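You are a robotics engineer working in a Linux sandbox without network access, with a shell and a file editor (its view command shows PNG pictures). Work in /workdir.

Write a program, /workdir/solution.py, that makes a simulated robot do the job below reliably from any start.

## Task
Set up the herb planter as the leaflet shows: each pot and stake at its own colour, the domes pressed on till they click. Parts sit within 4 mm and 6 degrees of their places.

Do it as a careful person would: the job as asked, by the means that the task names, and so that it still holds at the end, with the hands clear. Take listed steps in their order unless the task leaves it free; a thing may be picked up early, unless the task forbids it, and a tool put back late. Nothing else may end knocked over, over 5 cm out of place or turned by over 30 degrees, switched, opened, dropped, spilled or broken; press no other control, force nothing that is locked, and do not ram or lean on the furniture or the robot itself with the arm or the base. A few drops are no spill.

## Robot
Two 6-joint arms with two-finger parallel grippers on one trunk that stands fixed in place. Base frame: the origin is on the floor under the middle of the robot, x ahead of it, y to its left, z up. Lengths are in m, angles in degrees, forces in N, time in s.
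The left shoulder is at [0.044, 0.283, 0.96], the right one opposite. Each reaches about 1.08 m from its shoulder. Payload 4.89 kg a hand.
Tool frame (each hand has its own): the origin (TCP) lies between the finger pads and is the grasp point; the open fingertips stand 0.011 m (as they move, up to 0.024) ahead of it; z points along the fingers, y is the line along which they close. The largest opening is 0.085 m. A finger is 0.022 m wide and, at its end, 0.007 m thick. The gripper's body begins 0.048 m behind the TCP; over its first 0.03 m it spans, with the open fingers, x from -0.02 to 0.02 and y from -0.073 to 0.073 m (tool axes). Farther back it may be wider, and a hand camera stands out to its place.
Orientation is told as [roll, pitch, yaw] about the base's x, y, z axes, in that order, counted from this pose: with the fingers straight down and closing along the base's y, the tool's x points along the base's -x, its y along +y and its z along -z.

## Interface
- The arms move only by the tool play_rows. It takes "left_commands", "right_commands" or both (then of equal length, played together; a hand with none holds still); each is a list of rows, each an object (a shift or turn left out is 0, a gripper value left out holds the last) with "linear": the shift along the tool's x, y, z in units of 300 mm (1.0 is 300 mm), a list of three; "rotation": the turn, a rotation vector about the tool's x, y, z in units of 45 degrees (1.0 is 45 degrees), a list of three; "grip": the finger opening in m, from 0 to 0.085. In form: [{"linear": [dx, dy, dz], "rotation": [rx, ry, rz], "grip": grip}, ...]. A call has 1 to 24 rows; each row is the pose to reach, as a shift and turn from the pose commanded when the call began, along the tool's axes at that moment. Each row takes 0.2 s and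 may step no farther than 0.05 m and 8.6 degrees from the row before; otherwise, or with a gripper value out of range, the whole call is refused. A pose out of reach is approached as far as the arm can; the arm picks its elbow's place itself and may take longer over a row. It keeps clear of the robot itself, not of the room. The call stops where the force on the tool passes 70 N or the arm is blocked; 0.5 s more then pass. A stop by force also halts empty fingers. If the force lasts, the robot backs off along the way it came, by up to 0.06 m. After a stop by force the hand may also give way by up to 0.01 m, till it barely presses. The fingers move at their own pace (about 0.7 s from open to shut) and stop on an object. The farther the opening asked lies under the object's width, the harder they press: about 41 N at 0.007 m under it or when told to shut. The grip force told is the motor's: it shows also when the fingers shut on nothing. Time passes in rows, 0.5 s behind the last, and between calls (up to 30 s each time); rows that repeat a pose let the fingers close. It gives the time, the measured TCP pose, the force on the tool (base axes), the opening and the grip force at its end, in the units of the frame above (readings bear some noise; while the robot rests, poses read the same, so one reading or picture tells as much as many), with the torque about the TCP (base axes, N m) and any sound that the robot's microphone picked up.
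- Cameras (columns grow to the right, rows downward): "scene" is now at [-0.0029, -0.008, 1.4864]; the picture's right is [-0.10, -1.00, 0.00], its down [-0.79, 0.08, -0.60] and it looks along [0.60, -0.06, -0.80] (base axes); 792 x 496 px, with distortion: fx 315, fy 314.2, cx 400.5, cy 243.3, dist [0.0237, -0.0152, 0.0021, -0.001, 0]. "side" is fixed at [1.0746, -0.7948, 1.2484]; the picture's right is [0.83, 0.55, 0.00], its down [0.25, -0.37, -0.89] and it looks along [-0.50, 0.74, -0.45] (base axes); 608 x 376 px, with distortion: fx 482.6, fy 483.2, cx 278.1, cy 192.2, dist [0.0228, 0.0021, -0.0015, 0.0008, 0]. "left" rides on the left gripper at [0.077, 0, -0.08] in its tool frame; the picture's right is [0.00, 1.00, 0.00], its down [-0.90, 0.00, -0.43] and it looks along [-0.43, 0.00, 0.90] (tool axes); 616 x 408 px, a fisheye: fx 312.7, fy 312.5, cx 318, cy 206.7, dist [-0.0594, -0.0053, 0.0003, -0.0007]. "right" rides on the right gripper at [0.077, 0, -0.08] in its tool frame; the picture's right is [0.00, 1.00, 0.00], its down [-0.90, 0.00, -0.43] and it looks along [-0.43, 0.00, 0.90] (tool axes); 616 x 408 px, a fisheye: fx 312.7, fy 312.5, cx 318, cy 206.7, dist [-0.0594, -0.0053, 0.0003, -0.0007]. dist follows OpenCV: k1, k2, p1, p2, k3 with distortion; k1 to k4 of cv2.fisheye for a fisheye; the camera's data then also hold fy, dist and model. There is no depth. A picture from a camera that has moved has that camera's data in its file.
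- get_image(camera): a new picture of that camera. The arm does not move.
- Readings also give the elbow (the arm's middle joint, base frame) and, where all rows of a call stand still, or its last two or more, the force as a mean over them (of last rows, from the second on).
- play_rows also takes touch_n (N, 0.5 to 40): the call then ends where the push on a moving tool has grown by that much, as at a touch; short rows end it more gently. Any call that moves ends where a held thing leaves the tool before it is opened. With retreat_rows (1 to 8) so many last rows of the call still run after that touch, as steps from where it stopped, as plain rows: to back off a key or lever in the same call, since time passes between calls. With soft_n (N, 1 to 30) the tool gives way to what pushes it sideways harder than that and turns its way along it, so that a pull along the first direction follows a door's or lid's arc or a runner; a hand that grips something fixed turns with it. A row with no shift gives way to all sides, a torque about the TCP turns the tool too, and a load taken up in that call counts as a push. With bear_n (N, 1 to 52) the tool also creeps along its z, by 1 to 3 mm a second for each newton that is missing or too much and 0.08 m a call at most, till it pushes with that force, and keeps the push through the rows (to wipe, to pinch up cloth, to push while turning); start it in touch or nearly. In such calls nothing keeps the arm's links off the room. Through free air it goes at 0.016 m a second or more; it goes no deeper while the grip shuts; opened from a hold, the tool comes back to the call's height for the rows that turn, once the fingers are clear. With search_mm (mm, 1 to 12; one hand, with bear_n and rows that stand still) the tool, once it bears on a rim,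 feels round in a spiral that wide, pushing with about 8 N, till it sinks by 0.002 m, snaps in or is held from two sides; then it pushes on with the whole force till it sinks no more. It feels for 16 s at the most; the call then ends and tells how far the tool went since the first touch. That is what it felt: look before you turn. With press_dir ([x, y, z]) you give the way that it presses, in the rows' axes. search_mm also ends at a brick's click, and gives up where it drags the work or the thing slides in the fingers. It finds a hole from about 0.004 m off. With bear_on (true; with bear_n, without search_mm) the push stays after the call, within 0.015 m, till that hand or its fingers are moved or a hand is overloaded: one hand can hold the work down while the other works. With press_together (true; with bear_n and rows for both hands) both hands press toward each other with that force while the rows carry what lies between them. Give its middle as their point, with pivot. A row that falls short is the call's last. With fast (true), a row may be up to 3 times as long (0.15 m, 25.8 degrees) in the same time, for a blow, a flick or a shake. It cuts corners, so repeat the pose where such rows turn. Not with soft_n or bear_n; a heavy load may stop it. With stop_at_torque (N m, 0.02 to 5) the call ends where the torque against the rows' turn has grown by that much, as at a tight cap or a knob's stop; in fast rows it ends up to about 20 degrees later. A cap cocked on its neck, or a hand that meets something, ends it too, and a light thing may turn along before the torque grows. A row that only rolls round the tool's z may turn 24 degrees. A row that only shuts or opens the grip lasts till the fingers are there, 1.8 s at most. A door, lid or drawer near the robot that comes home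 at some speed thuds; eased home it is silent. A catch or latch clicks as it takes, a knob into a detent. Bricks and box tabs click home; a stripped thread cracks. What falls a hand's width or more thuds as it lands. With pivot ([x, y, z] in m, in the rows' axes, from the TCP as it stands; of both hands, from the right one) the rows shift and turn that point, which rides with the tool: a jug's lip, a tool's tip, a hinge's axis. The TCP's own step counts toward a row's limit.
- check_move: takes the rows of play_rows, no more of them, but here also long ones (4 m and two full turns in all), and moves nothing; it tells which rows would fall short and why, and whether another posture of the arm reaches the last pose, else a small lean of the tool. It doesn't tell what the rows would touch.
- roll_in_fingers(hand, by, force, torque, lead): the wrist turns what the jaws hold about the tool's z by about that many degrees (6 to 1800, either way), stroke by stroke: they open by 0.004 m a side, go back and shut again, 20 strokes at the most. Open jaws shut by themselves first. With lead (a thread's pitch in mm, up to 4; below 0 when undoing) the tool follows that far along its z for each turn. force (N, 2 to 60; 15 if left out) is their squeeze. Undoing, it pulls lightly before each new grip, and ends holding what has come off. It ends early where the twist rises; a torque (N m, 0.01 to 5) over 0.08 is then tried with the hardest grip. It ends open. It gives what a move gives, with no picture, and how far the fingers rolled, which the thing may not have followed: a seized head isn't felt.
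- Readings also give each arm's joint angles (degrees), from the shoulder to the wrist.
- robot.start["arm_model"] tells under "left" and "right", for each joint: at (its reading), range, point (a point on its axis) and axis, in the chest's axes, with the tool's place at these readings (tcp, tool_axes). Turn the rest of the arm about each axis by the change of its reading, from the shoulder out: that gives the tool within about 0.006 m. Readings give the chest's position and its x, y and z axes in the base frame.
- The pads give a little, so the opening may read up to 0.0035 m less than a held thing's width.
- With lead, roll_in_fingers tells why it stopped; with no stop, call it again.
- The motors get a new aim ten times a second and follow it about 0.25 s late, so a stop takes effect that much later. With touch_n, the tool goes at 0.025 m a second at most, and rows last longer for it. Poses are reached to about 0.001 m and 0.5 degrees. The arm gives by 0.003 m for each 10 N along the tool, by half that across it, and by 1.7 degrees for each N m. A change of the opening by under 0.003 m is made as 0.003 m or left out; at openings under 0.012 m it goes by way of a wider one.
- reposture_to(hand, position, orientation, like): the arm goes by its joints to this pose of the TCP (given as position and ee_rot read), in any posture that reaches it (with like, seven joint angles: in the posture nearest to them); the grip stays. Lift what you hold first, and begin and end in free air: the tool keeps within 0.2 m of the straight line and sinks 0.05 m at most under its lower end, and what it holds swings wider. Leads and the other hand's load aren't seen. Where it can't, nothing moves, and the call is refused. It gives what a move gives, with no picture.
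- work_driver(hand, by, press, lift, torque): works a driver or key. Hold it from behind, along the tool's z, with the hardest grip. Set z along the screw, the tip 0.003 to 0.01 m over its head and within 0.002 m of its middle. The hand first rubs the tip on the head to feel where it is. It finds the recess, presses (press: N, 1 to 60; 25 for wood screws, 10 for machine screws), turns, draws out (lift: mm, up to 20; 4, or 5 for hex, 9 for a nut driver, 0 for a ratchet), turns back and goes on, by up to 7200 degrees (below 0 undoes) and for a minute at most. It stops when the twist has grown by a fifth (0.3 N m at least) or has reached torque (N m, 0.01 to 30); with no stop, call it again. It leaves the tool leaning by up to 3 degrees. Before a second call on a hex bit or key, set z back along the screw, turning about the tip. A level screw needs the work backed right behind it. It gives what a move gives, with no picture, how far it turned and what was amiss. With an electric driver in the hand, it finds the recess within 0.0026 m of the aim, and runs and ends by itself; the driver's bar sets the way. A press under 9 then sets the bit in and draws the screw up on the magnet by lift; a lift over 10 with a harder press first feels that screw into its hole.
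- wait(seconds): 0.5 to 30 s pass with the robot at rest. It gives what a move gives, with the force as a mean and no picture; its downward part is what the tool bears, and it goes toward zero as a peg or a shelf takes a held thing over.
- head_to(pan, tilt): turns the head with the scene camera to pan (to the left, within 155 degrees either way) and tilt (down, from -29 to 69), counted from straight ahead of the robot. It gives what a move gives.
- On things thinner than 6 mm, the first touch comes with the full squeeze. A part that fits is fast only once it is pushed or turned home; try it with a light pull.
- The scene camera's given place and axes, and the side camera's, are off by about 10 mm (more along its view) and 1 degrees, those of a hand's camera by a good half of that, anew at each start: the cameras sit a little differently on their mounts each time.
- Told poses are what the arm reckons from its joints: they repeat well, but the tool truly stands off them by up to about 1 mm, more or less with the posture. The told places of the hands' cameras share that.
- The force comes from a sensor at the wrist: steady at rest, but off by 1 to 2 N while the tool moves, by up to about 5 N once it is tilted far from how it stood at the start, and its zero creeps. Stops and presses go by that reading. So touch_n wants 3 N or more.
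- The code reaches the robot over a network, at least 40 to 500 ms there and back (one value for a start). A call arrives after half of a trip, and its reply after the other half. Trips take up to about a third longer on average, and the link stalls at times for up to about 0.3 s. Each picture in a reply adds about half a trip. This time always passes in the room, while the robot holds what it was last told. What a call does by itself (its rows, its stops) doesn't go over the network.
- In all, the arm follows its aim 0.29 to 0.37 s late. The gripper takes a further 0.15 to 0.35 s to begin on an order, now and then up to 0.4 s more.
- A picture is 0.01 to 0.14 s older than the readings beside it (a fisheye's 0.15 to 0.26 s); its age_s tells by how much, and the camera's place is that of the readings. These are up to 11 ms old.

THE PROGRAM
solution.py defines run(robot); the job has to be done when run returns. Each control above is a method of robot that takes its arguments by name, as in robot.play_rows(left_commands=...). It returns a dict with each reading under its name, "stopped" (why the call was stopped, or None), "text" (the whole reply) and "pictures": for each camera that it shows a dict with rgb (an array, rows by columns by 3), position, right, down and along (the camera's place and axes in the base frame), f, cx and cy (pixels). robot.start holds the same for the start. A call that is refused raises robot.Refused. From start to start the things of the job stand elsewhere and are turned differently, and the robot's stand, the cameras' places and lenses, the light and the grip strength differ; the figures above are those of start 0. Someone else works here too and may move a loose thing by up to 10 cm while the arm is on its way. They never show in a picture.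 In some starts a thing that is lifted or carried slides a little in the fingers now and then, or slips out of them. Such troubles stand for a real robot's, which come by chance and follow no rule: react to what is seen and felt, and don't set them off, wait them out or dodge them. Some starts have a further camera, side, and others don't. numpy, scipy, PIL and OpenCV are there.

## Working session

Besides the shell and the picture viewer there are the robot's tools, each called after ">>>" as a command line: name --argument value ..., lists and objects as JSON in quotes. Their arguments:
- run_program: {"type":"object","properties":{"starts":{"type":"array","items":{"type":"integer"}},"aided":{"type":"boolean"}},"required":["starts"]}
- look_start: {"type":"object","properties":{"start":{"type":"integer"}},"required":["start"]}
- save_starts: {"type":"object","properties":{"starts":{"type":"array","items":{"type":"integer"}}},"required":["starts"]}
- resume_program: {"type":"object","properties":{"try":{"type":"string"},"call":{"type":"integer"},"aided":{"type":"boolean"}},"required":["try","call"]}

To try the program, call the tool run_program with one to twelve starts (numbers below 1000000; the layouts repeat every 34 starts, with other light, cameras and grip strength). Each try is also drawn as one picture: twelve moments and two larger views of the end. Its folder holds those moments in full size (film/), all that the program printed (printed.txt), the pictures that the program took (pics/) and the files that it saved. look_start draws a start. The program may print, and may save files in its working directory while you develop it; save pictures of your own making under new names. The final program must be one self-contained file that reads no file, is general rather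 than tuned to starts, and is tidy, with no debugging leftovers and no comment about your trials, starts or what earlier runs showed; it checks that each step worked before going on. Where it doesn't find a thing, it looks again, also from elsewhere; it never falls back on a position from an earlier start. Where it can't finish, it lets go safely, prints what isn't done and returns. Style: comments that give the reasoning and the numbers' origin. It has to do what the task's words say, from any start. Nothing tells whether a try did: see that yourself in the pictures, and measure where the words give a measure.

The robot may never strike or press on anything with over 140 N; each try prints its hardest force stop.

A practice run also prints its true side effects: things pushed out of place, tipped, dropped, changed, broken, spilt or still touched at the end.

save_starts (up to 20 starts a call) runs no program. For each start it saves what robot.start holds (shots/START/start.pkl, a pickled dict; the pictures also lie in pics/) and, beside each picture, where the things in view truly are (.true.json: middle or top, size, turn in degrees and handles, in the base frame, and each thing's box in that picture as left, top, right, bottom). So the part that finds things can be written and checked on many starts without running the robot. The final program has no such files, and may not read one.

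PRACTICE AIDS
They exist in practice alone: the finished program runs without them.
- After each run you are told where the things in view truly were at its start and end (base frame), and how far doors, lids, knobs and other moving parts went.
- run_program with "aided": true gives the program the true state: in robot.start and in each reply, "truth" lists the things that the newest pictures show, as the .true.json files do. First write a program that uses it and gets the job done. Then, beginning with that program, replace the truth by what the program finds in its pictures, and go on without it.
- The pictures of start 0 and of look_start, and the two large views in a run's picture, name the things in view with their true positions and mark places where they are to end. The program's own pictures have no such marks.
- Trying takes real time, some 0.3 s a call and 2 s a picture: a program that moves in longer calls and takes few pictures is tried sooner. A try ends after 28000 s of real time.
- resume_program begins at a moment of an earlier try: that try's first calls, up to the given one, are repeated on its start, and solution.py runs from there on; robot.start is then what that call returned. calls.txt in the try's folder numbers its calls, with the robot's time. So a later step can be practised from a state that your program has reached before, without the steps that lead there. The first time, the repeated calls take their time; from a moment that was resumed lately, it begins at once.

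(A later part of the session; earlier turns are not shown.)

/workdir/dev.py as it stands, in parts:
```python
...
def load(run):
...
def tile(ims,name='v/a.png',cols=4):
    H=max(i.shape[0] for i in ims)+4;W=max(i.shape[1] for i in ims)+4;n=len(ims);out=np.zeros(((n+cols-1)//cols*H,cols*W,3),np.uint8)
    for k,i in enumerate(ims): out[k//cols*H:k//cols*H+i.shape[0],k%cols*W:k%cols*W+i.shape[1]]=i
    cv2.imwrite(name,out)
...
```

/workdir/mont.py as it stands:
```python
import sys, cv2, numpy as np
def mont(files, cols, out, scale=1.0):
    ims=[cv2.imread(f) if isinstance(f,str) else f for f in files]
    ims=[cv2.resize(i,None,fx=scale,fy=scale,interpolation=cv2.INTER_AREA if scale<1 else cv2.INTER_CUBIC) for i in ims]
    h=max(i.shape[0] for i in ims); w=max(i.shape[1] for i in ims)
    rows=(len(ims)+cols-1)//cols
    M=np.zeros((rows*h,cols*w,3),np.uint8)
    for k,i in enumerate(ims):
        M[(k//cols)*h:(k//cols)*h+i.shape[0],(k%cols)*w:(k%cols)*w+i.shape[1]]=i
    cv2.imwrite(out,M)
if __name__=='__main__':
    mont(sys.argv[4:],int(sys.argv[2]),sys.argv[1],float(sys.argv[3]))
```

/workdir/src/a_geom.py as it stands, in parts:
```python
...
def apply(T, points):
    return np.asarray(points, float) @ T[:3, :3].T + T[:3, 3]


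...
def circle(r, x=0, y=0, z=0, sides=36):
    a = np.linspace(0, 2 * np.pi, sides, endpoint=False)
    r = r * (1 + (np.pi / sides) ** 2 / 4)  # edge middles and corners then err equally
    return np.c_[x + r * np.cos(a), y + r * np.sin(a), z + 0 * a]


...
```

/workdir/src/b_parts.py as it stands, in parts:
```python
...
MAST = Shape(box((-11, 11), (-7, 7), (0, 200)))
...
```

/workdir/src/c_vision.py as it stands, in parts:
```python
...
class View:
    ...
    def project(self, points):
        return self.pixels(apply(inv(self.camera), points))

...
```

>>> run_program --starts '[5,9,15,17,21,27,106,107,111,114,115,116]' --aided true

```text
start 5: the program ran to its end; ended at 996 s after 486 calls; force stops 0; side effects: none; picture: runs/031_start5/film.png
truly, at the start (base frame, m): pot deck middle [0.575, -0.125, 0.773], turned -45.0 degrees; basil seedling pot middle [0.508, 0.113, 0.786], turned -138.0 degrees; basil stake middle [0.577, 0.245, 0.779], turned -45.0 degrees; dill seedling pot middle [0.354, 0.085, 0.786], turned -45.0 degrees; dill stake middle [0.509, 0.177, 0.779], turned -45.0 degrees; thyme seedling pot middle [0.415, 0.177, 0.786], turned -131.0 degrees; thyme stake middle [0.611, 0.278, 0.779], turned -45.0 degrees; cress seedling pot middle [0.385, 0.013, 0.786], turned 138.0 degrees; cress stake middle [0.543, 0.211, 0.779], turned -45.0 degrees; water gauge middle [0.861, -0.154, 0.795], turned -45.0 degrees; lamp mast middle [0.947, -0.17, 0.766], turned -45.0 degrees; grow lamp middle [0.779, 0.079, 0.768], turned -45.0 degrees; clear dome middle [0.806, -0.193, 0.774], turned 130.0 degrees; clear dome middle [0.78, -0.426, 0.769], turned -2.0 degrees; clear dome middle [0.836, -0.36, 0.772], turned 108.0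 degrees; clear dome middle [0.737, -0.287, 0.774], turned -94.0 degrees
truly, at the end (base frame, m): pot deck middle [0.669, -0.032, 0.821], turned -45.0 degrees; basil seedling pot middle [0.599, 0.051, 0.816], turned -143.0 degrees; basil stake middle [0.569, 0.021, 0.815], turned -45.0 degrees; dill seedling pot middle [0.642, 0.006, 0.816], turned -114.0 degrees; dill stake middle [0.613, -0.023, 0.815], turned -45.0 degrees; thyme seedling pot middle [0.707, -0.058, 0.816], turned 164.0 degrees; thyme stake middle [0.677, -0.087, 0.815], turned -45.0 degrees; cress seedling pot middle [0.751, -0.103, 0.816], turned 104.0 degrees; cress stake middle [0.721, -0.132, 0.815], turned -45.0 degrees; water gauge middle [0.748, -0.153, 0.806], turned 70.0 degrees; lamp mast middle [0.713, 0.012, 0.881], turned 135.0 degrees; grow lamp middle [0.689, -0.012, 0.967], turned -45.0 degrees; clear dome middle [0.707, -0.058, 0.845], turned 116.0 degrees; clear dome middle [0.599, 0.051, 0.845], turned 31.0 degrees; clear dome middle [0.642, 0.006, 0.845], turned 118.0 degrees; clear dome middle [0.751, -0.103, 0.845], turned -88.0 degrees
the part slipped out of the fingers
the dome for the purple pot isn't where it was seen
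the deck isn't where it was
The planter is set up.
real 2435s cpu 168s shots 98

start 9: the program ran to its end; ended at 792 s after 393 calls; force stops 0; side effects: none; picture: runs/031_start9/film.png
truly, at the start (base frame, m): pot deck middle [0.595, 0.218, 0.773], turned 0.0 degrees; basil seedling pot middle [0.369, 0.308, 0.786], turned -66.0 degrees; basil stake middle [0.335, 0.481, 0.779], turned 0.0 degrees; dill seedling pot middle [0.279, 0.213, 0.786], turned 114.0 degrees; dill stake middle [0.335, 0.385, 0.779], turned 0.0 degrees; thyme seedling pot middle [0.269, 0.305, 0.786], turned -123.0 degrees; thyme stake middle [0.335, 0.529, 0.779], turned 0.0 degrees; cress seedling pot middle [0.369, 0.181, 0.786], turned -4.0 degrees; cress stake middle [0.335, 0.433, 0.779], turned 0.0 degrees; water gauge middle [0.817, 0.4, 0.795], turned 0.0 degrees; lamp mast middle [0.89, 0.45, 0.766], turned 0.0 degrees; grow lamp middle [0.608, 0.51, 0.768], turned -178.0 degrees; clear dome middle [0.817, 0.3, 0.774], turned 0.0 degrees; clear dome middle [0.962, 0.165, 0.769], turned 59.0 degrees; clear dome middle [0.9, 0.3, 0.774], turned 0.0 degrees; clear dome middle [0.83, 0.222, 0.774], turned 107.0 degrees
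truly, at the end (base frame, m): pot deck middle [0.596, 0.35, 0.821], turned 0.0 degrees; basil seedling pot middle [0.489, 0.359, 0.816], turned -57.0 degrees; basil stake middle [0.488, 0.318, 0.815], turned 0.0 degrees; dill seedling pot middle [0.551, 0.359, 0.816], turned 143.0 degrees; dill stake middle [0.551, 0.317, 0.815], turned 0.0 degrees; thyme seedling pot middle [0.641, 0.358, 0.816], turned -133.0 degrees; thyme stake middle [0.641, 0.317, 0.815], turned 0.0 degrees; cress seedling pot middle [0.705, 0.359, 0.816], turned 26.0 degrees; cress stake middle [0.704, 0.318, 0.815], turned 0.0 degrees; water gauge middle [0.738, 0.322, 0.806], turned -21.0 degrees; lamp mast middle [0.595, 0.412, 0.881], turned -180.0 degrees; grow lamp middle [0.595, 0.379, 0.967], turned 0.0 degrees; clear dome middle [0.551, 0.359, 0.845], turned 0.0 degrees; clear dome middle [0.641, 0.358, 0.845], turned 96.0 degrees; clear dome middle [0.705, 0.359, 0.845], turned -20.0 degrees; clear dome middle [0.489, 0.359, 0.845], turned 176.0 degrees
The planter is set up.
real 1965s cpu 96s shots 80

start 15: the program ran to its end; ended at 1122 s after 537 calls; force stops 0; side effects: none; picture: runs/031_start15/film.png
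truly, at the start (base frame, m): pot deck middle [0.575, -0.125, 0.773], turned -45.0 degrees; basil seedling pot middle [0.497, 0.111, 0.786], turned 44.0 degrees; basil stake middle [0.577, 0.245, 0.779], turned -45.0 degrees; dill seedling pot middle [0.337, 0.047, 0.786], turned 39.0 degrees; dill stake middle [0.509, 0.177, 0.779], turned -45.0 degrees; thyme seedling pot middle [0.396, 0.154, 0.786], turned -72.0 degrees; thyme stake middle [0.611, 0.278, 0.779], turned -45.0 degrees; cress seedling pot middle [0.412, 0.026, 0.786], turned -45.0 degrees; cress stake middle [0.543, 0.211, 0.779], turned -45.0 degrees; water gauge middle [0.861, -0.154, 0.795], turned -45.0 degrees; lamp mast middle [0.947, -0.17, 0.766], turned -45.0 degrees; grow lamp middle [0.779, 0.079, 0.768], turned -45.0 degrees; clear dome middle [0.79, -0.224, 0.774], turned -45.0 degrees; clear dome middle [0.767, -0.408, 0.77], turned -48.0 degrees; clear dome middle [0.848, -0.283, 0.774], turned -45.0 degrees; clear dome middle [0.706, -0.316, 0.774], turned 162.0 degrees
truly, at the end (base frame, m): pot deck middle [0.668, -0.031, 0.821], turned -45.0 degrees; basil seedling pot middle [0.597, 0.051, 0.816], turned 40.0 degrees; basil stake middle [0.569, 0.021, 0.815], turned -45.0 degrees; dill seedling pot middle [0.642, 0.006, 0.816], turned -26.0 degrees; dill stake middle [0.614, -0.023, 0.815], turned -45.0 degrees; thyme seedling pot middle [0.706, -0.058, 0.816], turned -138.0 degrees; thyme stake middle [0.678, -0.087, 0.815], turned -45.0 degrees; cress seedling pot middle [0.751, -0.102, 0.816], turned -85.0 degrees; cress stake middle [0.722, -0.131, 0.815], turned -45.0 degrees; water gauge middle [0.749, -0.151, 0.806], turned 71.0 degrees; lamp mast middle [0.713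, 0.012, 0.881], turned 135.0 degrees; grow lamp middle [0.689, -0.011, 0.967], turned -45.0 degrees; clear dome middle [0.751, -0.102, 0.845], turned -38.0 degrees; clear dome middle [0.597, 0.051, 0.845], turned -15.0 degrees; clear dome middle [0.706, -0.058, 0.845], turned -51.0 degrees; clear dome middle [0.642, 0.006, 0.845], turned 147.0 degrees
the part slipped out of the fingers
the part slipped out of the fingers
the fingers met something beside the mast
The planter is set up.
real 2583s cpu 148s shots 105

start 17: the program ran to its end; ended at 841 s after 407 calls; force stops 0; side effects: none; picture: runs/031_start17/film.png
truly, at the start (base frame, m): pot deck middle [0.61, -0.09, 0.773], turned -45.0 degrees; basil seedling pot middle [0.523, 0.133, 0.786], turned 38.0 degrees; basil stake middle [0.612, 0.28, 0.779], turned -45.0 degrees; dill seedling pot middle [0.389, 0.12, 0.786], turned -45.0 degrees; dill stake middle [0.545, 0.212, 0.779], turned -45.0 degrees; thyme seedling pot middle [0.453, 0.184, 0.786], turned -45.0 degrees; thyme stake middle [0.646, 0.314, 0.779], turned -45.0 degrees; cress seedling pot middle [0.448, 0.061, 0.786], turned -45.0 degrees; cress stake middle [0.578, 0.246, 0.779], turned -45.0 degrees; water gauge middle [0.896, -0.118, 0.795], turned -45.0 degrees; lamp mast middle [0.983, -0.135, 0.766], turned -45.0 degrees; grow lamp middle [0.814, 0.114, 0.768], turned -45.0 degrees; clear dome middle [0.808, -0.19, 0.774], turned -2.0 degrees; clear dome middle [0.86, -0.351, 0.769], turned -136.0 degrees; clear dome middle [0.866, -0.257, 0.774], turned 120.0 degrees; clear dome middle [0.747, -0.248, 0.774], turned 163.0 degrees
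truly, at the end (base frame, m): pot deck middle [0.704, 0.003, 0.821], turned -45.0 degrees; basil seedling pot middle [0.633, 0.086, 0.816], turned 33.0 degrees; basil stake middle [0.605, 0.057, 0.815], turned -45.0 degrees; dill seedling pot middle [0.679, 0.041, 0.816], turned -107.0 degrees; dill stake middle [0.649, 0.012, 0.815], turned -45.0 degrees; thyme seedling pot middle [0.742, -0.023, 0.816], turned -111.0 degrees; thyme stake middle [0.712, -0.052, 0.815], turned -45.0 degrees; cress seedling pot middle [0.786, -0.068, 0.816], turned -91.0 degrees; cress stake middle [0.757, -0.096, 0.815], turned -45.0 degrees; water gauge middle [0.783, -0.117, 0.806], turned 71.0 degrees; lamp mast middle [0.748, 0.047, 0.881], turned 135.0 degrees; grow lamp middle [0.724, 0.024, 0.967], turned -45.0 degrees; clear dome middle [0.786, -0.068, 0.845], turned 11.0 degrees; clear dome middle [0.633, 0.086, 0.845], turned -81.0 degrees; clear dome middle [0.679, 0.041, 0.845], turned 109.0 degrees; clear dome middle [0.742, -0.023, 0.845], turned 155.0 degrees
The planter is set up.
real 2149s cpu 93s shots 82

start 21: the program ran to its end; ended at 588 s after 249 calls; force stops 0; side effects: none; picture: runs/031_start21/film.png
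truly, at the start (base frame, m): pot deck middle [0.575, -0.125, 0.773], turned -45.0 degrees; basil seedling pot middle [0.476, 0.09, 0.786], turned -45.0 degrees; basil stake middle [0.577, 0.245, 0.779], turned -45.0 degrees; dill seedling pot middle [0.354, 0.085, 0.786], turned -45.0 degrees; dill stake middle [0.509, 0.177, 0.779], turned -45.0 degrees; thyme seedling pot middle [0.417, 0.148, 0.786], turned -45.0 degrees; thyme stake middle [0.611, 0.278, 0.779], turned -45.0 degrees; cress seedling pot middle [0.412, 0.026, 0.786], turned -45.0 degrees; cress stake middle [0.543, 0.211, 0.779], turned -45.0 degrees; water gauge middle [0.861, -0.154, 0.795], turned -45.0 degrees; lamp mast middle [0.947, -0.17, 0.766], turned -45.0 degrees; grow lamp middle [0.779, 0.079, 0.768], turned -45.0 degrees; clear dome middle [0.79, -0.224, 0.774], turned -45.0 degrees; clear dome middle [0.776, -0.419, 0.769], turned 28.0 degrees; clear dome middle [0.867, -0.311, 0.774], turned -25.0 degrees; clear dome middle [0.711, -0.301, 0.774], turned 28.0 degrees
truly, at the end (base frame, m): pot deck middle [0.668, -0.032, 0.821], turned -45.0 degrees; basil seedling pot middle [0.597, 0.05, 0.816], turned -50.0 degrees; basil stake middle [0.577, 0.245, 0.779], turned -45.0 degrees; dill seedling pot middle [0.642, 0.005, 0.816], turned -110.0 degrees; dill stake middle [0.509, 0.177, 0.779], turned -45.0 degrees; thyme seedling pot middle [0.705, -0.058, 0.816], turned -111.0 degrees; thyme stake middle [0.611, 0.278, 0.779], turned -45.0 degrees; cress seedling pot middle [0.649, -0.121, 0.781], turned 69.0 degrees; cress stake middle [0.543, 0.211, 0.779], turned -45.0 degrees; water gauge middle [0.861, -0.154, 0.795], turned -45.0 degrees; lamp mast middle [0.947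, -0.17, 0.766], turned -45.0 degrees; grow lamp middle [0.779, 0.079, 0.768], turned -45.0 degrees; clear dome middle [0.79, -0.224, 0.774], turned -45.0 degrees; clear dome middle [0.776, -0.419, 0.769], turned 28.0 degrees; clear dome middle [0.867, -0.311, 0.774], turned -25.0 degrees; clear dome middle [0.711, -0.301, 0.774], turned 28.0 degrees
the red pot isn't where it was seen
the part slipped out of the fingers
no grasp reaches the red pot
no grasp reaches the red pot
no grasp reaches the red pot
no grasp reaches the red pot
giving up on the red pot
Not done: red pot, dome for the green pot, dome for the yellow pot, dome for the purple pot, dome for the red pot, green stake, yellow stake, purple stake, red stake, gauge, mast, lamp
real 1453s cpu 224s shots 64

start 27: the program ran to its end; ended at 848 s after 428 calls; force stops 0; side effects: none; picture: runs/031_start27/film.png
truly, at the start (base frame, m): pot deck middle [0.575, -0.125, 0.773], turned -45.0 degrees; basil seedling pot middle [0.476, 0.09, 0.786], turned -45.0 degrees; basil stake middle [0.577, 0.245, 0.779], turned -45.0 degrees; dill seedling pot middle [0.344, 0.095, 0.786], turned -15.0 degrees; dill stake middle [0.509, 0.177, 0.779], turned -45.0 degrees; thyme seedling pot middle [0.417, 0.148, 0.786], turned -45.0 degrees; thyme stake middle [0.611, 0.278, 0.779], turned -45.0 degrees; cress seedling pot middle [0.415, 0.009, 0.786], turned -173.0 degrees; cress stake middle [0.543, 0.211, 0.779], turned -45.0 degrees; water gauge middle [0.861, -0.154, 0.795], turned -45.0 degrees; lamp mast middle [0.947, -0.17, 0.766], turned -45.0 degrees; grow lamp middle [0.779, 0.079, 0.768], turned -45.0 degrees; clear dome middle [0.788, -0.209, 0.774], turned -93.0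 degrees; clear dome middle [0.742, -0.393, 0.771], turned -170.0 degrees; clear dome middle [0.848, -0.283, 0.774], turned -45.0 degrees; clear dome middle [0.726, -0.288, 0.774], turned -45.0 degrees
truly, at the end (base frame, m): pot deck middle [0.668, -0.032, 0.821], turned -45.0 degrees; basil seedling pot middle [0.598, 0.051, 0.816], turned -48.0 degrees; basil stake middle [0.569, 0.022, 0.815], turned -46.0 degrees; dill seedling pot middle [0.643, 0.006, 0.816], turned -79.0 degrees; dill stake middle [0.613, -0.023, 0.815], turned -46.0 degrees; thyme seedling pot middle [0.706, -0.058, 0.816], turned -110.0 degrees; thyme stake middle [0.677, -0.087, 0.815], turned -45.0 degrees; cress seedling pot middle [0.75, -0.103, 0.816], turned 152.0 degrees; cress stake middle [0.721, -0.132, 0.815], turned -45.0 degrees; water gauge middle [0.748, -0.152, 0.806], turned 70.0 degrees; lamp mast middle [0.713, 0.012, 0.881], turned 135.0 degrees; grow lamp middle [0.689, -0.012, 0.967], turned -45.0 degrees; clear dome middle [0.643, 0.006, 0.845], turned -88.0 degrees; clear dome middle [0.598, 0.051, 0.845], turned -113.0 degrees; clear dome middle [0.706, -0.058, 0.845], turned -52.0 degrees; clear dome middle [0.75, -0.103, 0.845], turned -51.0 degrees
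The planter is set up.
real 2165s cpu 96s shots 84

start 106: the program ran to its end; ended at 936 s after 405 calls; force stops 0; side effects: none; picture: runs/031_start106/film.png
truly, at the start (base frame, m): pot deck middle [0.575, -0.125, 0.773], turned -45.0 degrees; basil seedling pot middle [0.489, 0.076, 0.786], turned 40.0 degrees; basil stake middle [0.577, 0.245, 0.779], turned -45.0 degrees; dill seedling pot middle [0.383, 0.126, 0.786], turned 66.0 degrees; dill stake middle [0.509, 0.177, 0.779], turned -45.0 degrees; thyme seedling pot middle [0.446, 0.206, 0.786], turned -74.0 degrees; thyme stake middle [0.611, 0.278, 0.779], turned -45.0 degrees; cress seedling pot middle [0.412, 0.026, 0.786], turned -45.0 degrees; cress stake middle [0.543, 0.211, 0.779], turned -45.0 degrees; water gauge middle [0.861, -0.154, 0.795], turned -45.0 degrees; lamp mast middle [0.947, -0.17, 0.766], turned -45.0 degrees; grow lamp middle [0.73, 0.154, 0.768], turned -42.0 degrees; clear dome middle [0.794, -0.202, 0.774], turned -65.0 degrees; clear dome middle [0.784, -0.369, 0.774], turned -89.0 degrees; clear dome middle [0.83, -0.29, 0.774], turned 71.0 degrees; clear dome middle [0.715, -0.272, 0.774], turned 81.0 degrees
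truly, at the end (base frame, m): pot deck middle [0.669, -0.031, 0.821], turned -45.0 degrees; basil seedling pot middle [0.598, 0.051, 0.816], turned 63.0 degrees; basil stake middle [0.569, 0.022, 0.815], turned -45.0 degrees; dill seedling pot middle [0.642, 0.006, 0.816], turned 0.0 degrees; dill stake middle [0.614, -0.022, 0.815], turned -45.0 degrees; thyme seedling pot middle [0.706, -0.057, 0.816], turned -140.0 degrees; thyme stake middle [0.677, -0.086, 0.815], turned -45.0 degrees; cress seedling pot middle [0.75, -0.103, 0.816], turned -89.0 degrees; cress stake middle [0.721, -0.131, 0.815], turned -45.0 degrees; water gauge middle [0.748, -0.151, 0.806], turned 69.0 degrees; lamp mast middle [0.948, -0.17, 0.766], turned -45.0 degrees; grow lamp middle [0.73, 0.154, 0.768], turned -42.0 degrees; clear dome middle [0.598, 0.051, 0.845], turned 7.0 degrees; clear dome middle [0.642, 0.006, 0.845], turned -96.0 degrees; clear dome middle [0.75, -0.103, 0.845], turned 54.0 degrees; clear dome middle [0.706, -0.057, 0.845], turned 76.0 degrees
no grasp reaches the mast
no grasp reaches the mast
no grasp reaches the mast
no grasp reaches the mast
giving up on the mast
Not done: mast, lamp
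real 2546s cpu 508s shots 90

start 107: the program ran to its end; ended at 791 s after 437 calls; force stops 0; side effects: none; picture: runs/031_start107/film.png
truly, at the start (base frame, m): pot deck middle [0.575, -0.125, 0.773], turned -45.0 degrees; basil seedling pot middle [0.508, 0.113, 0.786], turned -138.0 degrees; basil stake middle [0.577, 0.245, 0.779], turned -45.0 degrees; dill seedling pot middle [0.354, 0.085, 0.786], turned -45.0 degrees; dill stake middle [0.509, 0.177, 0.779], turned -45.0 degrees; thyme seedling pot middle [0.415, 0.177, 0.786], turned -131.0 degrees; thyme stake middle [0.611, 0.278, 0.779], turned -45.0 degrees; cress seedling pot middle [0.385, 0.013, 0.786], turned 138.0 degrees; cress stake middle [0.543, 0.211, 0.779], turned -45.0 degrees; water gauge middle [0.861, -0.154, 0.795], turned -45.0 degrees; lamp mast middle [0.947, -0.17, 0.766], turned -45.0 degrees; grow lamp middle [0.779, 0.079, 0.768], turned -45.0 degrees; clear dome middle [0.806, -0.193, 0.774], turned 130.0 degrees; clear dome middle [0.78, -0.426, 0.769], turned -2.0 degrees; clear dome middle [0.836, -0.36, 0.772], turned 108.0 degrees; clear dome middle [0.737, -0.287, 0.774], turned -94.0 degrees
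truly, at the end (base frame, m): pot deck middle [0.668, -0.032, 0.821], turned -45.0 degrees; basil seedling pot middle [0.598, 0.051, 0.816], turned -143.0 degrees; basil stake middle [0.569, 0.022, 0.815], turned -46.0 degrees; dill seedling pot middle [0.643, 0.005, 0.816], turned -110.0 degrees; dill stake middle [0.613, -0.023, 0.815], turned -45.0 degrees; thyme seedling pot middle [0.705, -0.059, 0.816], turned 163.0 degrees; thyme stake middle [0.677, -0.087, 0.815], turned -45.0 degrees; cress seedling pot middle [0.75, -0.104, 0.816], turned 104.0 degrees; cress stake middle [0.722, -0.132, 0.815], turned -45.0 degrees; water gauge middle [0.748, -0.151, 0.806], turned 71.0 degrees; lamp mast middle [0.713, 0.012, 0.881], turned 135.0 degrees; grow lamp middle [0.689, -0.012, 0.967], turned -45.0 degrees; clear dome middle [0.705, -0.059, 0.845], turned 146.0 degrees; clear dome middle [0.643, 0.005, 0.845], turned -8.0 degrees; clear dome middle [0.598, 0.051, 0.845], turned 136.0 degrees; clear dome middle [0.75, -0.104, 0.845], turned -99.0 degrees
The planter is set up.
real 2131s cpu 99s shots 86

start 111: the program ran to its end; ended at 863 s after 433 calls; force stops 0; side effects: none; picture: runs/031_start111/film.png
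truly, at the start (base frame, m): pot deck middle [0.595, 0.218, 0.773], turned 0.0 degrees; basil seedling pot middle [0.369, 0.308, 0.786], turned -66.0 degrees; basil stake middle [0.335, 0.481, 0.779], turned 0.0 degrees; dill seedling pot middle [0.279, 0.213, 0.786], turned 114.0 degrees; dill stake middle [0.335, 0.385, 0.779], turned 0.0 degrees; thyme seedling pot middle [0.269, 0.305, 0.786], turned -123.0 degrees; thyme stake middle [0.335, 0.529, 0.779], turned 0.0 degrees; cress seedling pot middle [0.369, 0.181, 0.786], turned -4.0 degrees; cress stake middle [0.335, 0.433, 0.779], turned 0.0 degrees; water gauge middle [0.817, 0.4, 0.795], turned 0.0 degrees; lamp mast middle [0.89, 0.45, 0.766], turned 0.0 degrees; grow lamp middle [0.608, 0.51, 0.768], turned -178.0 degrees; clear dome middle [0.817, 0.3, 0.774], turned 0.0 degrees; clear dome middle [0.962, 0.165, 0.769], turned 59.0 degrees; clear dome middle [0.9, 0.3, 0.774], turned 0.0 degrees; clear dome middle [0.83, 0.222, 0.774], turned 107.0 degrees
truly, at the end (base frame, m): pot deck middle [0.596, 0.351, 0.821], turned 0.0 degrees; basil seedling pot middle [0.489, 0.358, 0.816], turned -56.0 degrees; basil stake middle [0.487, 0.318, 0.815], turned 0.0 degrees; dill seedling pot middle [0.55, 0.359, 0.816], turned 144.0 degrees; dill stake middle [0.55, 0.318, 0.815], turned 0.0 degrees; thyme seedling pot middle [0.641, 0.358, 0.816], turned -134.0 degrees; thyme stake middle [0.641, 0.317, 0.815], turned 0.0 degrees; cress seedling pot middle [0.704, 0.359, 0.816], turned 27.0 degrees; cress stake middle [0.703, 0.318, 0.815], turned 0.0 degrees; water gauge middle [0.737, 0.323, 0.806], turned -21.0 degrees; lamp mast middle [0.595, 0.412, 0.881], turned -180.0 degrees; grow lamp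 middle [0.596, 0.379, 0.967], turned 0.0 degrees; clear dome middle [0.704, 0.359, 0.845], turned 21.0 degrees; clear dome middle [0.489, 0.358, 0.845], turned 167.0 degrees; clear dome middle [0.55, 0.359, 0.845], turned 23.0 degrees; clear dome middle [0.641, 0.358, 0.845], turned 97.0 degrees
the dome for the red pot isn't where it was seen
The planter is set up.
real 2194s cpu 126s shots 89

start 114: the program ran to its end; ended at 785 s after 416 calls; force stops 0; side effects: none; picture: runs/031_start114/film.png
truly, at the start (base frame, m): pot deck middle [0.575, -0.125, 0.773], turned -45.0 degrees; basil seedling pot middle [0.484, 0.117, 0.786], turned -155.0 degrees; basil stake middle [0.577, 0.245, 0.779], turned -45.0 degrees; dill seedling pot middle [0.342, 0.064, 0.786], turned 74.0 degrees; dill stake middle [0.509, 0.177, 0.779], turned -45.0 degrees; thyme seedling pot middle [0.447, 0.196, 0.786], turned -127.0 degrees; thyme stake middle [0.611, 0.278, 0.779], turned -45.0 degrees; cress seedling pot middle [0.401, 0.005, 0.786], turned -131.0 degrees; cress stake middle [0.543, 0.211, 0.779], turned -45.0 degrees; water gauge middle [0.861, -0.154, 0.795], turned -45.0 degrees; lamp mast middle [0.947, -0.17, 0.766], turned -45.0 degrees; grow lamp middle [0.779, 0.079, 0.768], turned -45.0 degrees; clear dome middle [0.79, -0.224, 0.774], turned -45.0 degrees; clear dome middle [0.812, -0.421, 0.763], turned 28.0 degrees; clear dome middle [0.848, -0.283, 0.774], turned -45.0 degrees; clear dome middle [0.779, -0.314, 0.774], turned -116.0 degrees
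truly, at the end (base frame, m): pot deck middle [0.668, -0.031, 0.821], turned -45.0 degrees; basil seedling pot middle [0.598, 0.052, 0.816], turned -161.0 degrees; basil stake middle [0.569, 0.022, 0.815], turned -46.0 degrees; dill seedling pot middle [0.643, 0.006, 0.816], turned 10.0 degrees; dill stake middle [0.614, -0.023, 0.815], turned -46.0 degrees; thyme seedling pot middle [0.706, -0.058, 0.816], turned 168.0 degrees; thyme stake middle [0.677, -0.087, 0.815], turned -45.0 degrees; cress seedling pot middle [0.751, -0.102, 0.816], turned -165.0 degrees; cress stake middle [0.721, -0.131, 0.815], turned -46.0 degrees; water gauge middle [0.747, -0.151, 0.806], turned 68.0 degrees; lamp mast middle [0.712, 0.012, 0.881], turned 135.0 degrees; grow lamp middle [0.688, -0.011, 0.967], turned -45.0 degrees; clear dome middle [0.706, -0.058, 0.845], turned -38.0 degrees; clear dome middle [0.598, 0.052, 0.845], turned 55.0 degrees; clear dome middle [0.643, 0.006, 0.845], turned -60.0 degrees; clear dome middle [0.751, -0.102, 0.845], turned -132.0 degrees
The planter is set up.
real 1989s cpu 90s shots 84

start 115: the program ran to its end; ended at 796 s after 406 calls; force stops 0; side effects: none; picture: runs/031_start115/film.png
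truly, at the start (base frame, m): pot deck middle [0.595, 0.268, 0.773], turned 0.0 degrees; basil seedling pot middle [0.361, 0.315, 0.786], turned -118.0 degrees; basil stake middle [0.335, 0.531, 0.779], turned 0.0 degrees; dill seedling pot middle [0.269, 0.281, 0.786], turned -22.0 degrees; dill stake middle [0.335, 0.435, 0.779], turned 0.0 degrees; thyme seedling pot middle [0.269, 0.412, 0.786], turned 104.0 degrees; thyme stake middle [0.335, 0.579, 0.779], turned 0.0 degrees; cress seedling pot middle [0.375, 0.23, 0.786], turned -131.0 degrees; cress stake middle [0.335, 0.483, 0.779], turned 0.0 degrees; water gauge middle [0.817, 0.45, 0.795], turned 0.0 degrees; lamp mast middle [0.89, 0.5, 0.766], turned 0.0 degrees; grow lamp middle [0.595, 0.557, 0.768], turned 0.0 degrees; clear dome middle [0.817, 0.35, 0.774], turned 0.0 degrees; clear dome middle [0.957, 0.266, 0.769], turned -101.0 degrees; clear dome middle [0.91, 0.358, 0.774], turned 91.0 degrees; clear dome middle [0.83, 0.219, 0.774], turned 173.0 degrees
truly, at the end (base frame, m): pot deck middle [0.596, 0.401, 0.821], turned 0.0 degrees; basil seedling pot middle [0.488, 0.408, 0.816], turned -107.0 degrees; basil stake middle [0.488, 0.368, 0.815], turned 1.0 degrees; dill seedling pot middle [0.551, 0.408, 0.816], turned 9.0 degrees; dill stake middle [0.551, 0.367, 0.815], turned 1.0 degrees; thyme seedling pot middle [0.641, 0.409, 0.816], turned 134.0 degrees; thyme stake middle [0.641, 0.368, 0.815], turned 1.0 degrees; cress seedling pot middle [0.705, 0.409, 0.816], turned -110.0 degrees; cress stake middle [0.704, 0.368, 0.815], turned 0.0 degrees; water gauge middle [0.737, 0.374, 0.806], turned -21.0 degrees; lamp mast middle [0.596, 0.463, 0.881], turned -180.0 degrees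; grow lamp middle [0.596, 0.429, 0.967], turned 0.0 degrees; clear dome middle [0.641, 0.409, 0.845], turned 2.0 degrees; clear dome middle [0.488, 0.408, 0.845], turned -10.0 degrees; clear dome middle [0.705, 0.409, 0.845], turned 125.0 degrees; clear dome middle [0.551, 0.408, 0.845], turned -165.0 degrees
The planter is set up.
real 2007s cpu 99s shots 82

start 116: the program ran to its end; ended at 1002 s after 498 calls; force stops 0; side effects: none; picture: runs/031_start116/film.png
truly, at the start (base frame, m): pot deck middle [0.575, -0.125, 0.773], turned -45.0 degrees; basil seedling pot middle [0.462, 0.096, 0.786], turned 38.0 degrees; basil stake middle [0.577, 0.245, 0.779], turned -45.0 degrees; dill seedling pot middle [0.354, 0.085, 0.786], turned -45.0 degrees; dill stake middle [0.509, 0.177, 0.779], turned -45.0 degrees; thyme seedling pot middle [0.417, 0.148, 0.786], turned -45.0 degrees; thyme stake middle [0.611, 0.278, 0.779], turned -45.0 degrees; cress seedling pot middle [0.412, 0.026, 0.786], turned -45.0 degrees; cress stake middle [0.543, 0.211, 0.779], turned -45.0 degrees; water gauge middle [0.861, -0.154, 0.795], turned -45.0 degrees; lamp mast middle [0.947, -0.17, 0.766], turned -45.0 degrees; grow lamp middle [0.752, 0.127, 0.768], turned -43.0 degrees; clear dome middle [0.782, -0.232, 0.774], turned 23.0 degrees; clear dome middle [0.843, -0.41, 0.763], turned -1.0 degrees; clear dome middle [0.804, -0.329, 0.774], turned -60.0 degrees; clear dome middle [0.694, -0.312, 0.774], turned 97.0 degrees
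truly, at the end (base frame, m): pot deck middle [0.669, -0.032, 0.821], turned -45.0 degrees; basil seedling pot middle [0.599, 0.051, 0.816], turned -6.0 degrees; basil stake middle [0.57, 0.022, 0.815], turned -45.0 degrees; dill seedling pot middle [0.644, 0.006, 0.816], turned -110.0 degrees; dill stake middle [0.615, -0.023, 0.815], turned -45.0 degrees; thyme seedling pot middle [0.708, -0.058, 0.816], turned -110.0 degrees; thyme stake middle [0.678, -0.087, 0.815], turned -45.0 degrees; cress seedling pot middle [0.752, -0.102, 0.816], turned -80.0 degrees; cress stake middle [0.723, -0.132, 0.815], turned -45.0 degrees; water gauge middle [0.749, -0.152, 0.806], turned 71.0 degrees; lamp mast middle [0.713, 0.012, 0.881], turned 135.0 degrees; grow lamp middle [0.689, -0.011, 0.967], turned -45.0 degrees; clear dome middle [0.752, -0.102, 0.845], turned 17.0 degrees; clear dome middle [0.644, 0.006, 0.845], turned -8.0 degrees; clear dome middle [0.708, -0.058, 0.845], turned -67.0 degrees; clear dome middle [0.599, 0.051, 0.845], turned 145.0 degrees
The planter is set up.
real 2522s cpu 94s shots 90
```

```bash
cd /workdir && grep "mast" runs/031_start106/log.txt | grep -v "candidate" | cut -c1-210 | head -20; echo; grep "candidate mast" runs/031_start106/log.txt | sort -t q -k2 -r | cut -c1-200 | head -5; echo; grep "found lamp\|MOVED" runs/031_start106/log.txt | cut -c1-200| head -30; echo; awk '/slipped out/{f=1} f' runs/031_start21/log.txt | grep -v "candidate\|stock\|\] check\|\] base" | cut -c1-230 | head -12
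```

```text
[84 163s p24] found mast [-34.8 339.3 776.7] t89.9 y90.1 q0.56 sh0.55 L138 [60 61 36]  ERR[-230.3  108.5   10.9] t90 y-0
[333 664s p69] PRINT no grasp reaches the mast
[333 664s p69] trouble mast
[347 723s p73] stock mast [-34.2 346.7 776.9] t89.9 y89.9 q0.17 sh0.17 L308 [ 1 31 32  1]  ERR[-230.5  114.9   11.1] t90 y-0
[360 758s p77] found mast [121.4 362.4 796.1] t90.1 y90.1 q0.44 sh0.44 L305 [45 39 39 52]  ERR[-274.9  130.5   29.9] t90 y-0
[360 758s p77] PRINT no grasp reaches the mast
[360 758s p77] trouble mast
[375 819s p81] stock mast [120.0 367.7 796.3] t89.9 y90.2 q0.27 sh0.27 L318 [39 37 16 15]  ERR[-276.2  135.8   30.5] t90 y-0
[375 819s p81] found mast [120.0 367.7 796.3] t89.9 y90.2 q0.27 sh0.27 L318 [39 37 16 15]  ERR[-276.2  135.8   30.5] t90 y-0
[375 819s p81] PRINT no grasp reaches the mast
[375 819s p81] trouble mast
[388 869s p85] stock mast [122.0 368.4 795.6] t90.0 y90.1 q0.41 sh0.41 L312 [38 38 46 41]  ERR[-274.2  136.5   29.5] t90 y-0
[388 869s p85] PRINT no grasp reaches the mast
[388 869s p85] trouble mast
[403 929s p89] stock mast [119.7 368.8 796.6] t89.9 y90.2 q0.28 sh0.27 L318 [38 37 17 16]  ERR[-276.5  136.9   30.8] t90 y-0
[403 929s p89] PRINT giving up on the mast
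[404 936s p89] PRINT Not done: mast, lamp
[404 936s p89] END [('pot deck', [0, 133, 821], 0), ('basil seedling pot', [-108, 141, 816], 0), ('basil stake', [-108, 100, 815], 0), ('dill seedling pot', [-45, 140, 816], 0), ('dill stake', [-45, 101, 815], 

[347 723s p73] candidate mast [-25.3 193.5 848.6] t105.0 y-118.0 q0.60 sh0.58 L70 [62 56] score 0.58 ERR[-226.9  -57.6   56.7] t90 y-0
[347 723s p73] candidate mast [  6.5 234.4 901.0] t132.8 y20.2 q0.58 sh0.50 L20 [57] score 0.50 ERR[-238.0  -49.4   67.1] t90 y-0
[84 163s p24] candidate mast [-34.8 339.3 776.7] t89.9 y90.1 q0.56 sh0.55 L138 [60 61 36] score 0.11 ERR[-230.3  108.5   10.9] t90 y-0
[84 163s p24] candidate mast [294.4 130.7 767.1] t90.3 y179.9 q0.52 sh0.51 L171 [39 73 36] score 0.21 ERR[-0.8 -0.2  0.6] t90 y-0
[84 163s p24] candidate mast [-105.3  347.4  766.5] t90.0 y90.1 q0.52 sh0.51 L158 [62 56 28] score 0.11 ERR[-300.8  116.7    0.4] t90 y-0

[84 163s p24] found lamp [-89.5 338.7 751.4] t1.6 y3.3 q0.60 sh0.59 L251 [56 64 58]  ERR[-0.9  0.0 -0.5] t0 y3
[94 211s p25] MOVED pot deck [  0.0   0.0 773.0] -> [ -0.0 133.0 846.0] t0 y-0
[99 219s p26] MOVED pot deck [ -0.0 133.0 846.0] -> [  0.0 133.0 821.0] t0 y-0
[109 237s p28] MOVED basil seedling pot [-203.0   82.0  786.0] -> [-108.0  141.0  865.0] t0 y109
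[115 248s p29] MOVED basil seedling pot [-108.0  141.0  865.0] -> [-108.0  141.0  816.0] t0 y108
[125 266s p31] MOVED dill seedling pot [-313.0   43.0  786.0] -> [-45.0 140.0 867.0] t1 y46
[131 278s p32] MOVED dill seedling pot [-45.0 140.0 867.0] -> [-44.0 141.0 816.0] t0 y45
[141 299s p34] MOVED thyme seedling pot [-325.0  144.0  786.0] -> [ 46.0 140.0 866.0] t0 y-95
[146 309s p35] MOVED thyme seedling pot [ 46.0 140.0 866.0] -> [ 46.0 141.0 816.0] t0 y-95
[156 328s p37] MOVED cress seedling pot [-222.0   -8.0  786.0] -> [109.0 142.0 867.0] t1 y-43
[161 338s p38] MOVED cress seedling pot [109.0 142.0 867.0] -> [109.0 141.0 816.0] t0 y-44
[171 358s p40] MOVED clear dome [210.0 100.0 774.0] -> [-106.0  141.0  889.0] t0 y52
[178 370s p41] MOVED clear dome [-106.0  141.0  889.0] -> [-108.0  141.0  846.0] t0 y52
[193 402s p43] MOVED clear dome [-108.0  141.0  846.0] -> [-44.0 143.0 888.0] t1 y-51
[198 410s p44] MOVED clear dome [-44.0 143.0 888.0] -> [-108.0  141.0  845.0] t0 y52
[198 410s p44] MOVED clear dome [320.0 -25.0 774.0] -> [-44.0 141.0 846.0] t0 y-51
[213 440s p46] MOVED clear dome [-44.0 141.0 846.0] -> [ 46.0 142.0 888.0] t0 y121
[218 449s p47] MOVED clear dome [ 46.0 142.0 888.0] -> [-45.0 140.0 845.0] t0 y-51
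[218 449s p47] MOVED clear dome [203.0  -5.0 774.0] -> [ 45.0 141.0 846.0] t0 y121
[233 478s p49] MOVED clear dome [ 45.0 141.0 846.0] -> [107.0 141.0 889.0] t0 y99
[233 478s p49] MOVED clear dome [297.0  63.0 774.0] -> [ 46.0 142.0 845.0] t0 y122
[238 487s p50] MOVED clear dome [107.0 141.0 889.0] -> [108.0 140.0 846.0] t0 y99
[253 516s p52] MOVED basil stake [-260.0  264.0  779.0] -> [-107.0  100.0  859.0] t0 y-0
[257 521s p53] MOVED basil stake [-107.0  100.0  859.0] -> [-108.0   99.0  853.0] t1 y1
[263 531s p54] MOVED basil stake [-108.0   99.0  853.0] -> [-108.0  100.0  815.0] t0 y-0
[273 550s p56] MOVED dill stake [-260.0  168.0  779.0] -> [-45.0 101.0 857.0] t1 y-0
[282 564s p58] MOVED dill stake [-45.0 101.0 857.0] -> [-45.0 101.0 815.0] t0 y-0
[292 584s p60] MOVED thyme stake [-259.0  311.0  779.0] -> [ 43.0  99.0 859.0] t0 y-0
[296 588s p61] MOVED thyme stake [ 43.0  99.0 859.0] -> [ 46.0  99.0 853.0] t1 y-0
[301 598s p62] MOVED thyme stake [ 46.0  99.0 853.0] -> [ 46.0 101.0 815.0] t0 y-0

[183 383s p43] PRINT the part slipped out of the fingers
[183 383s p43] trouble red pot
[186 388s p43] MOVED cress seedling pot [-140.0  -25.0  786.0] -> [ 50.0  57.0 781.0] t127 y114
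[195 404s p47] searching tank 4
[195 404s p47] found red pot [ 24.6  43.6 801.5] t127.3 y101.1 q0.70 sh0.69 L153 [73 65 71 67]  ERR[-0.7 -0.1 -0.7] t127 y114
[195 404s p47] PRINT no grasp reaches the red pot
[195 404s p47] trouble red pot
[208 458s p51] searching tank 4
[208 458s p51] found dome for the yellow pot [221.9 -29.1 751.1] t3.3 y46.5 q0.49 sh0.39 L96 [51 42 42]  ERR[-0.2 -1.8  0.6] t0 y73
[208 458s p51] PRINT no grasp reaches the red pot
[208 458s p51] trouble red pot
[221 500s p55] searching tank 4
```

```bash
cd /workdir && grep "candidate mast" runs/031_start106/log.txt | head -20 | cut -c1-150; cat > t50.py <<'E'
from dev import *
d=load('031_start106'); E=[e for e in d['events'] if e['what']=='candidate' and e['part']=='mast' and e['call']==84]
E.sort(key=lambda e:-e['share']); ims=[]
for e in E[:2]:
    for i in e['views']:
        v=d['v'][i]; im=v.rgb[...,::-1].clip(0,255).astype(np.uint8).copy()
        for p in v.project(apply(e['pose'],MAST.points)): cv2.circle(im,tuple(p.astype(int)),1,(255,255,0) if e is E[0] else (0,0,255),-1)
        ims.append(im)
tile(ims,cols=3)
E
python t50.py
```

```text
[84 163s p24] candidate mast [294.4 130.7 767.1] t90.3 y179.9 q0.52 sh0.51 L171 [39 73 36] score 0.21 ERR[-0.8 -0.2  0.6] t90 y-0
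[84 163s p24] candidate mast [-136.8  -35.0  769.5] t90.0 y90.0 q0.18 sh0.17 L65 [17 18] score 0.21 ERR[-332.3 -265.8    3.5] t90 y-0
[84 163s p24] candidate mast [-443.9   61.2  764.2] t90.0 y47.2 q0.20 sh0.19 L86 [22  8] score 0.16 ERR[-666.0 -237.7   -1.7] t90 y-0
[84 163s p24] candidate mast [-126.1  264.4  760.7] t90.0 y93.5 q0.21 sh0.21 L169 [22 20 18] score 0.16 ERR[-321.8   39.6   -5.3] t90 y-0
[84 163s p24] candidate mast [-17.6 -94.4 761.7] t90.0 y171.6 q0.10 sh0.09 L67 [ 6  9 10] score 0.14 ERR[-298.5 -226.4   -4.3] t90 y-0
[84 163s p24] candidate mast [ 47.3 183.6 765.6] t90.0 y88.2 q0.10 sh0.10 L104 [ 8 10 11] score 0.14 ERR[-148.3  -50.5   -0.3] t90 y-0
[84 163s p24] candidate mast [-418.1  391.8  765.6] t90.0 y68.1 q0.11 sh0.11 L91 [ 8 10 15] score 0.14 ERR[-620.8  123.6   -0.4] t90 y-0
[84 163s p24] candidate mast [-149.1  351.2  763.7] t90.0 y59.3 q0.13 sh0.12 L140 [10 11 20] score 0.13 ERR[-358.7   69.2   -2.3] t90 y-0
[84 163s p24] candidate mast [142.3 -35.6 767.6] t90.0 y173.6 q0.16 sh0.16 L113 [13 13 19] score 0.13 ERR[-142.1 -167.1    1.6] t90 y-0
[84 163s p24] candidate mast [-53.6 -34.9 769.3] t90.0 y90.1 q0.36 sh0.35 L108 [43 30 20] score 0.13 ERR[-249.1 -265.6    3.3] t90 y-0
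[84 163s p24] candidate mast [105.8 184.3 765.8] t90.0 y88.4 q0.13 sh0.13 L144 [13 13 11] score 0.13 ERR[-89.7 -49.5  -0.2] t90 y-0
[84 163s p24] candidate mast [-263.5  257.7  760.9] t90.0 y92.9 q0.22 sh0.22 L145 [24 15 27] score 0.12 ERR[-459.2   31.8   -5.1] t90 y-0
[84 163s p24] candidate mast [-53.3 -42.1 764.5] t90.0 y116.9 q0.12 sh0.12 L106 [ 8 13 13] score 0.12 ERR[-259.6 -227.8   -1.4] t90 y-0
[84 163s p24] candidate mast [-196.3  242.1  761.0] t89.9 y125.6 q0.12 sh0.12 L153 [12 10 13] score 0.12 ERR[-410.5   69.4   -4.8] t90 y-0
[84 163s p24] candidate mast [-446.8 -105.2  766.5] t90.0 y90.1 q0.28 sh0.27 L58 [28] score 0.11 ERR[-642.4 -335.9    0.5] t90 y-0
[84 163s p24] candidate mast [367.7 132.0 762.8] t90.0 y69.2 q0.18 sh0.17 L157 [16 16 21] score 0.11 ERR[ 165.7 -134.4   -3.2] t90 y-0
[84 163s p24] candidate mast [-34.8 339.3 776.7] t89.9 y90.1 q0.56 sh0.55 L138 [60 61 36] score 0.11 ERR[-230.3  108.5   10.9] t90 y-0
[84 163s p24] candidate mast [ 44.1 -36.8 763.6] t90.0 y111.5 q0.10 sh0.10 L92 [10  6 14] score 0.11 ERR[-158.4 -231.1   -2.4] t90 y-0
[84 163s p24] candidate mast [-105.3  347.4  766.5] t90.0 y90.1 q0.52 sh0.51 L158 [62 56 28] score 0.11 ERR[-300.8  116.7    0.4] t90 y-0
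[84 163s p24] candidate mast [-171.7  186.8  764.9] t90.0 y90.1 q0.20 sh0.19 L136 [22 16 18] score 0.11 ERR[-367.2  -44.0   -1.1] t90 y-0
```

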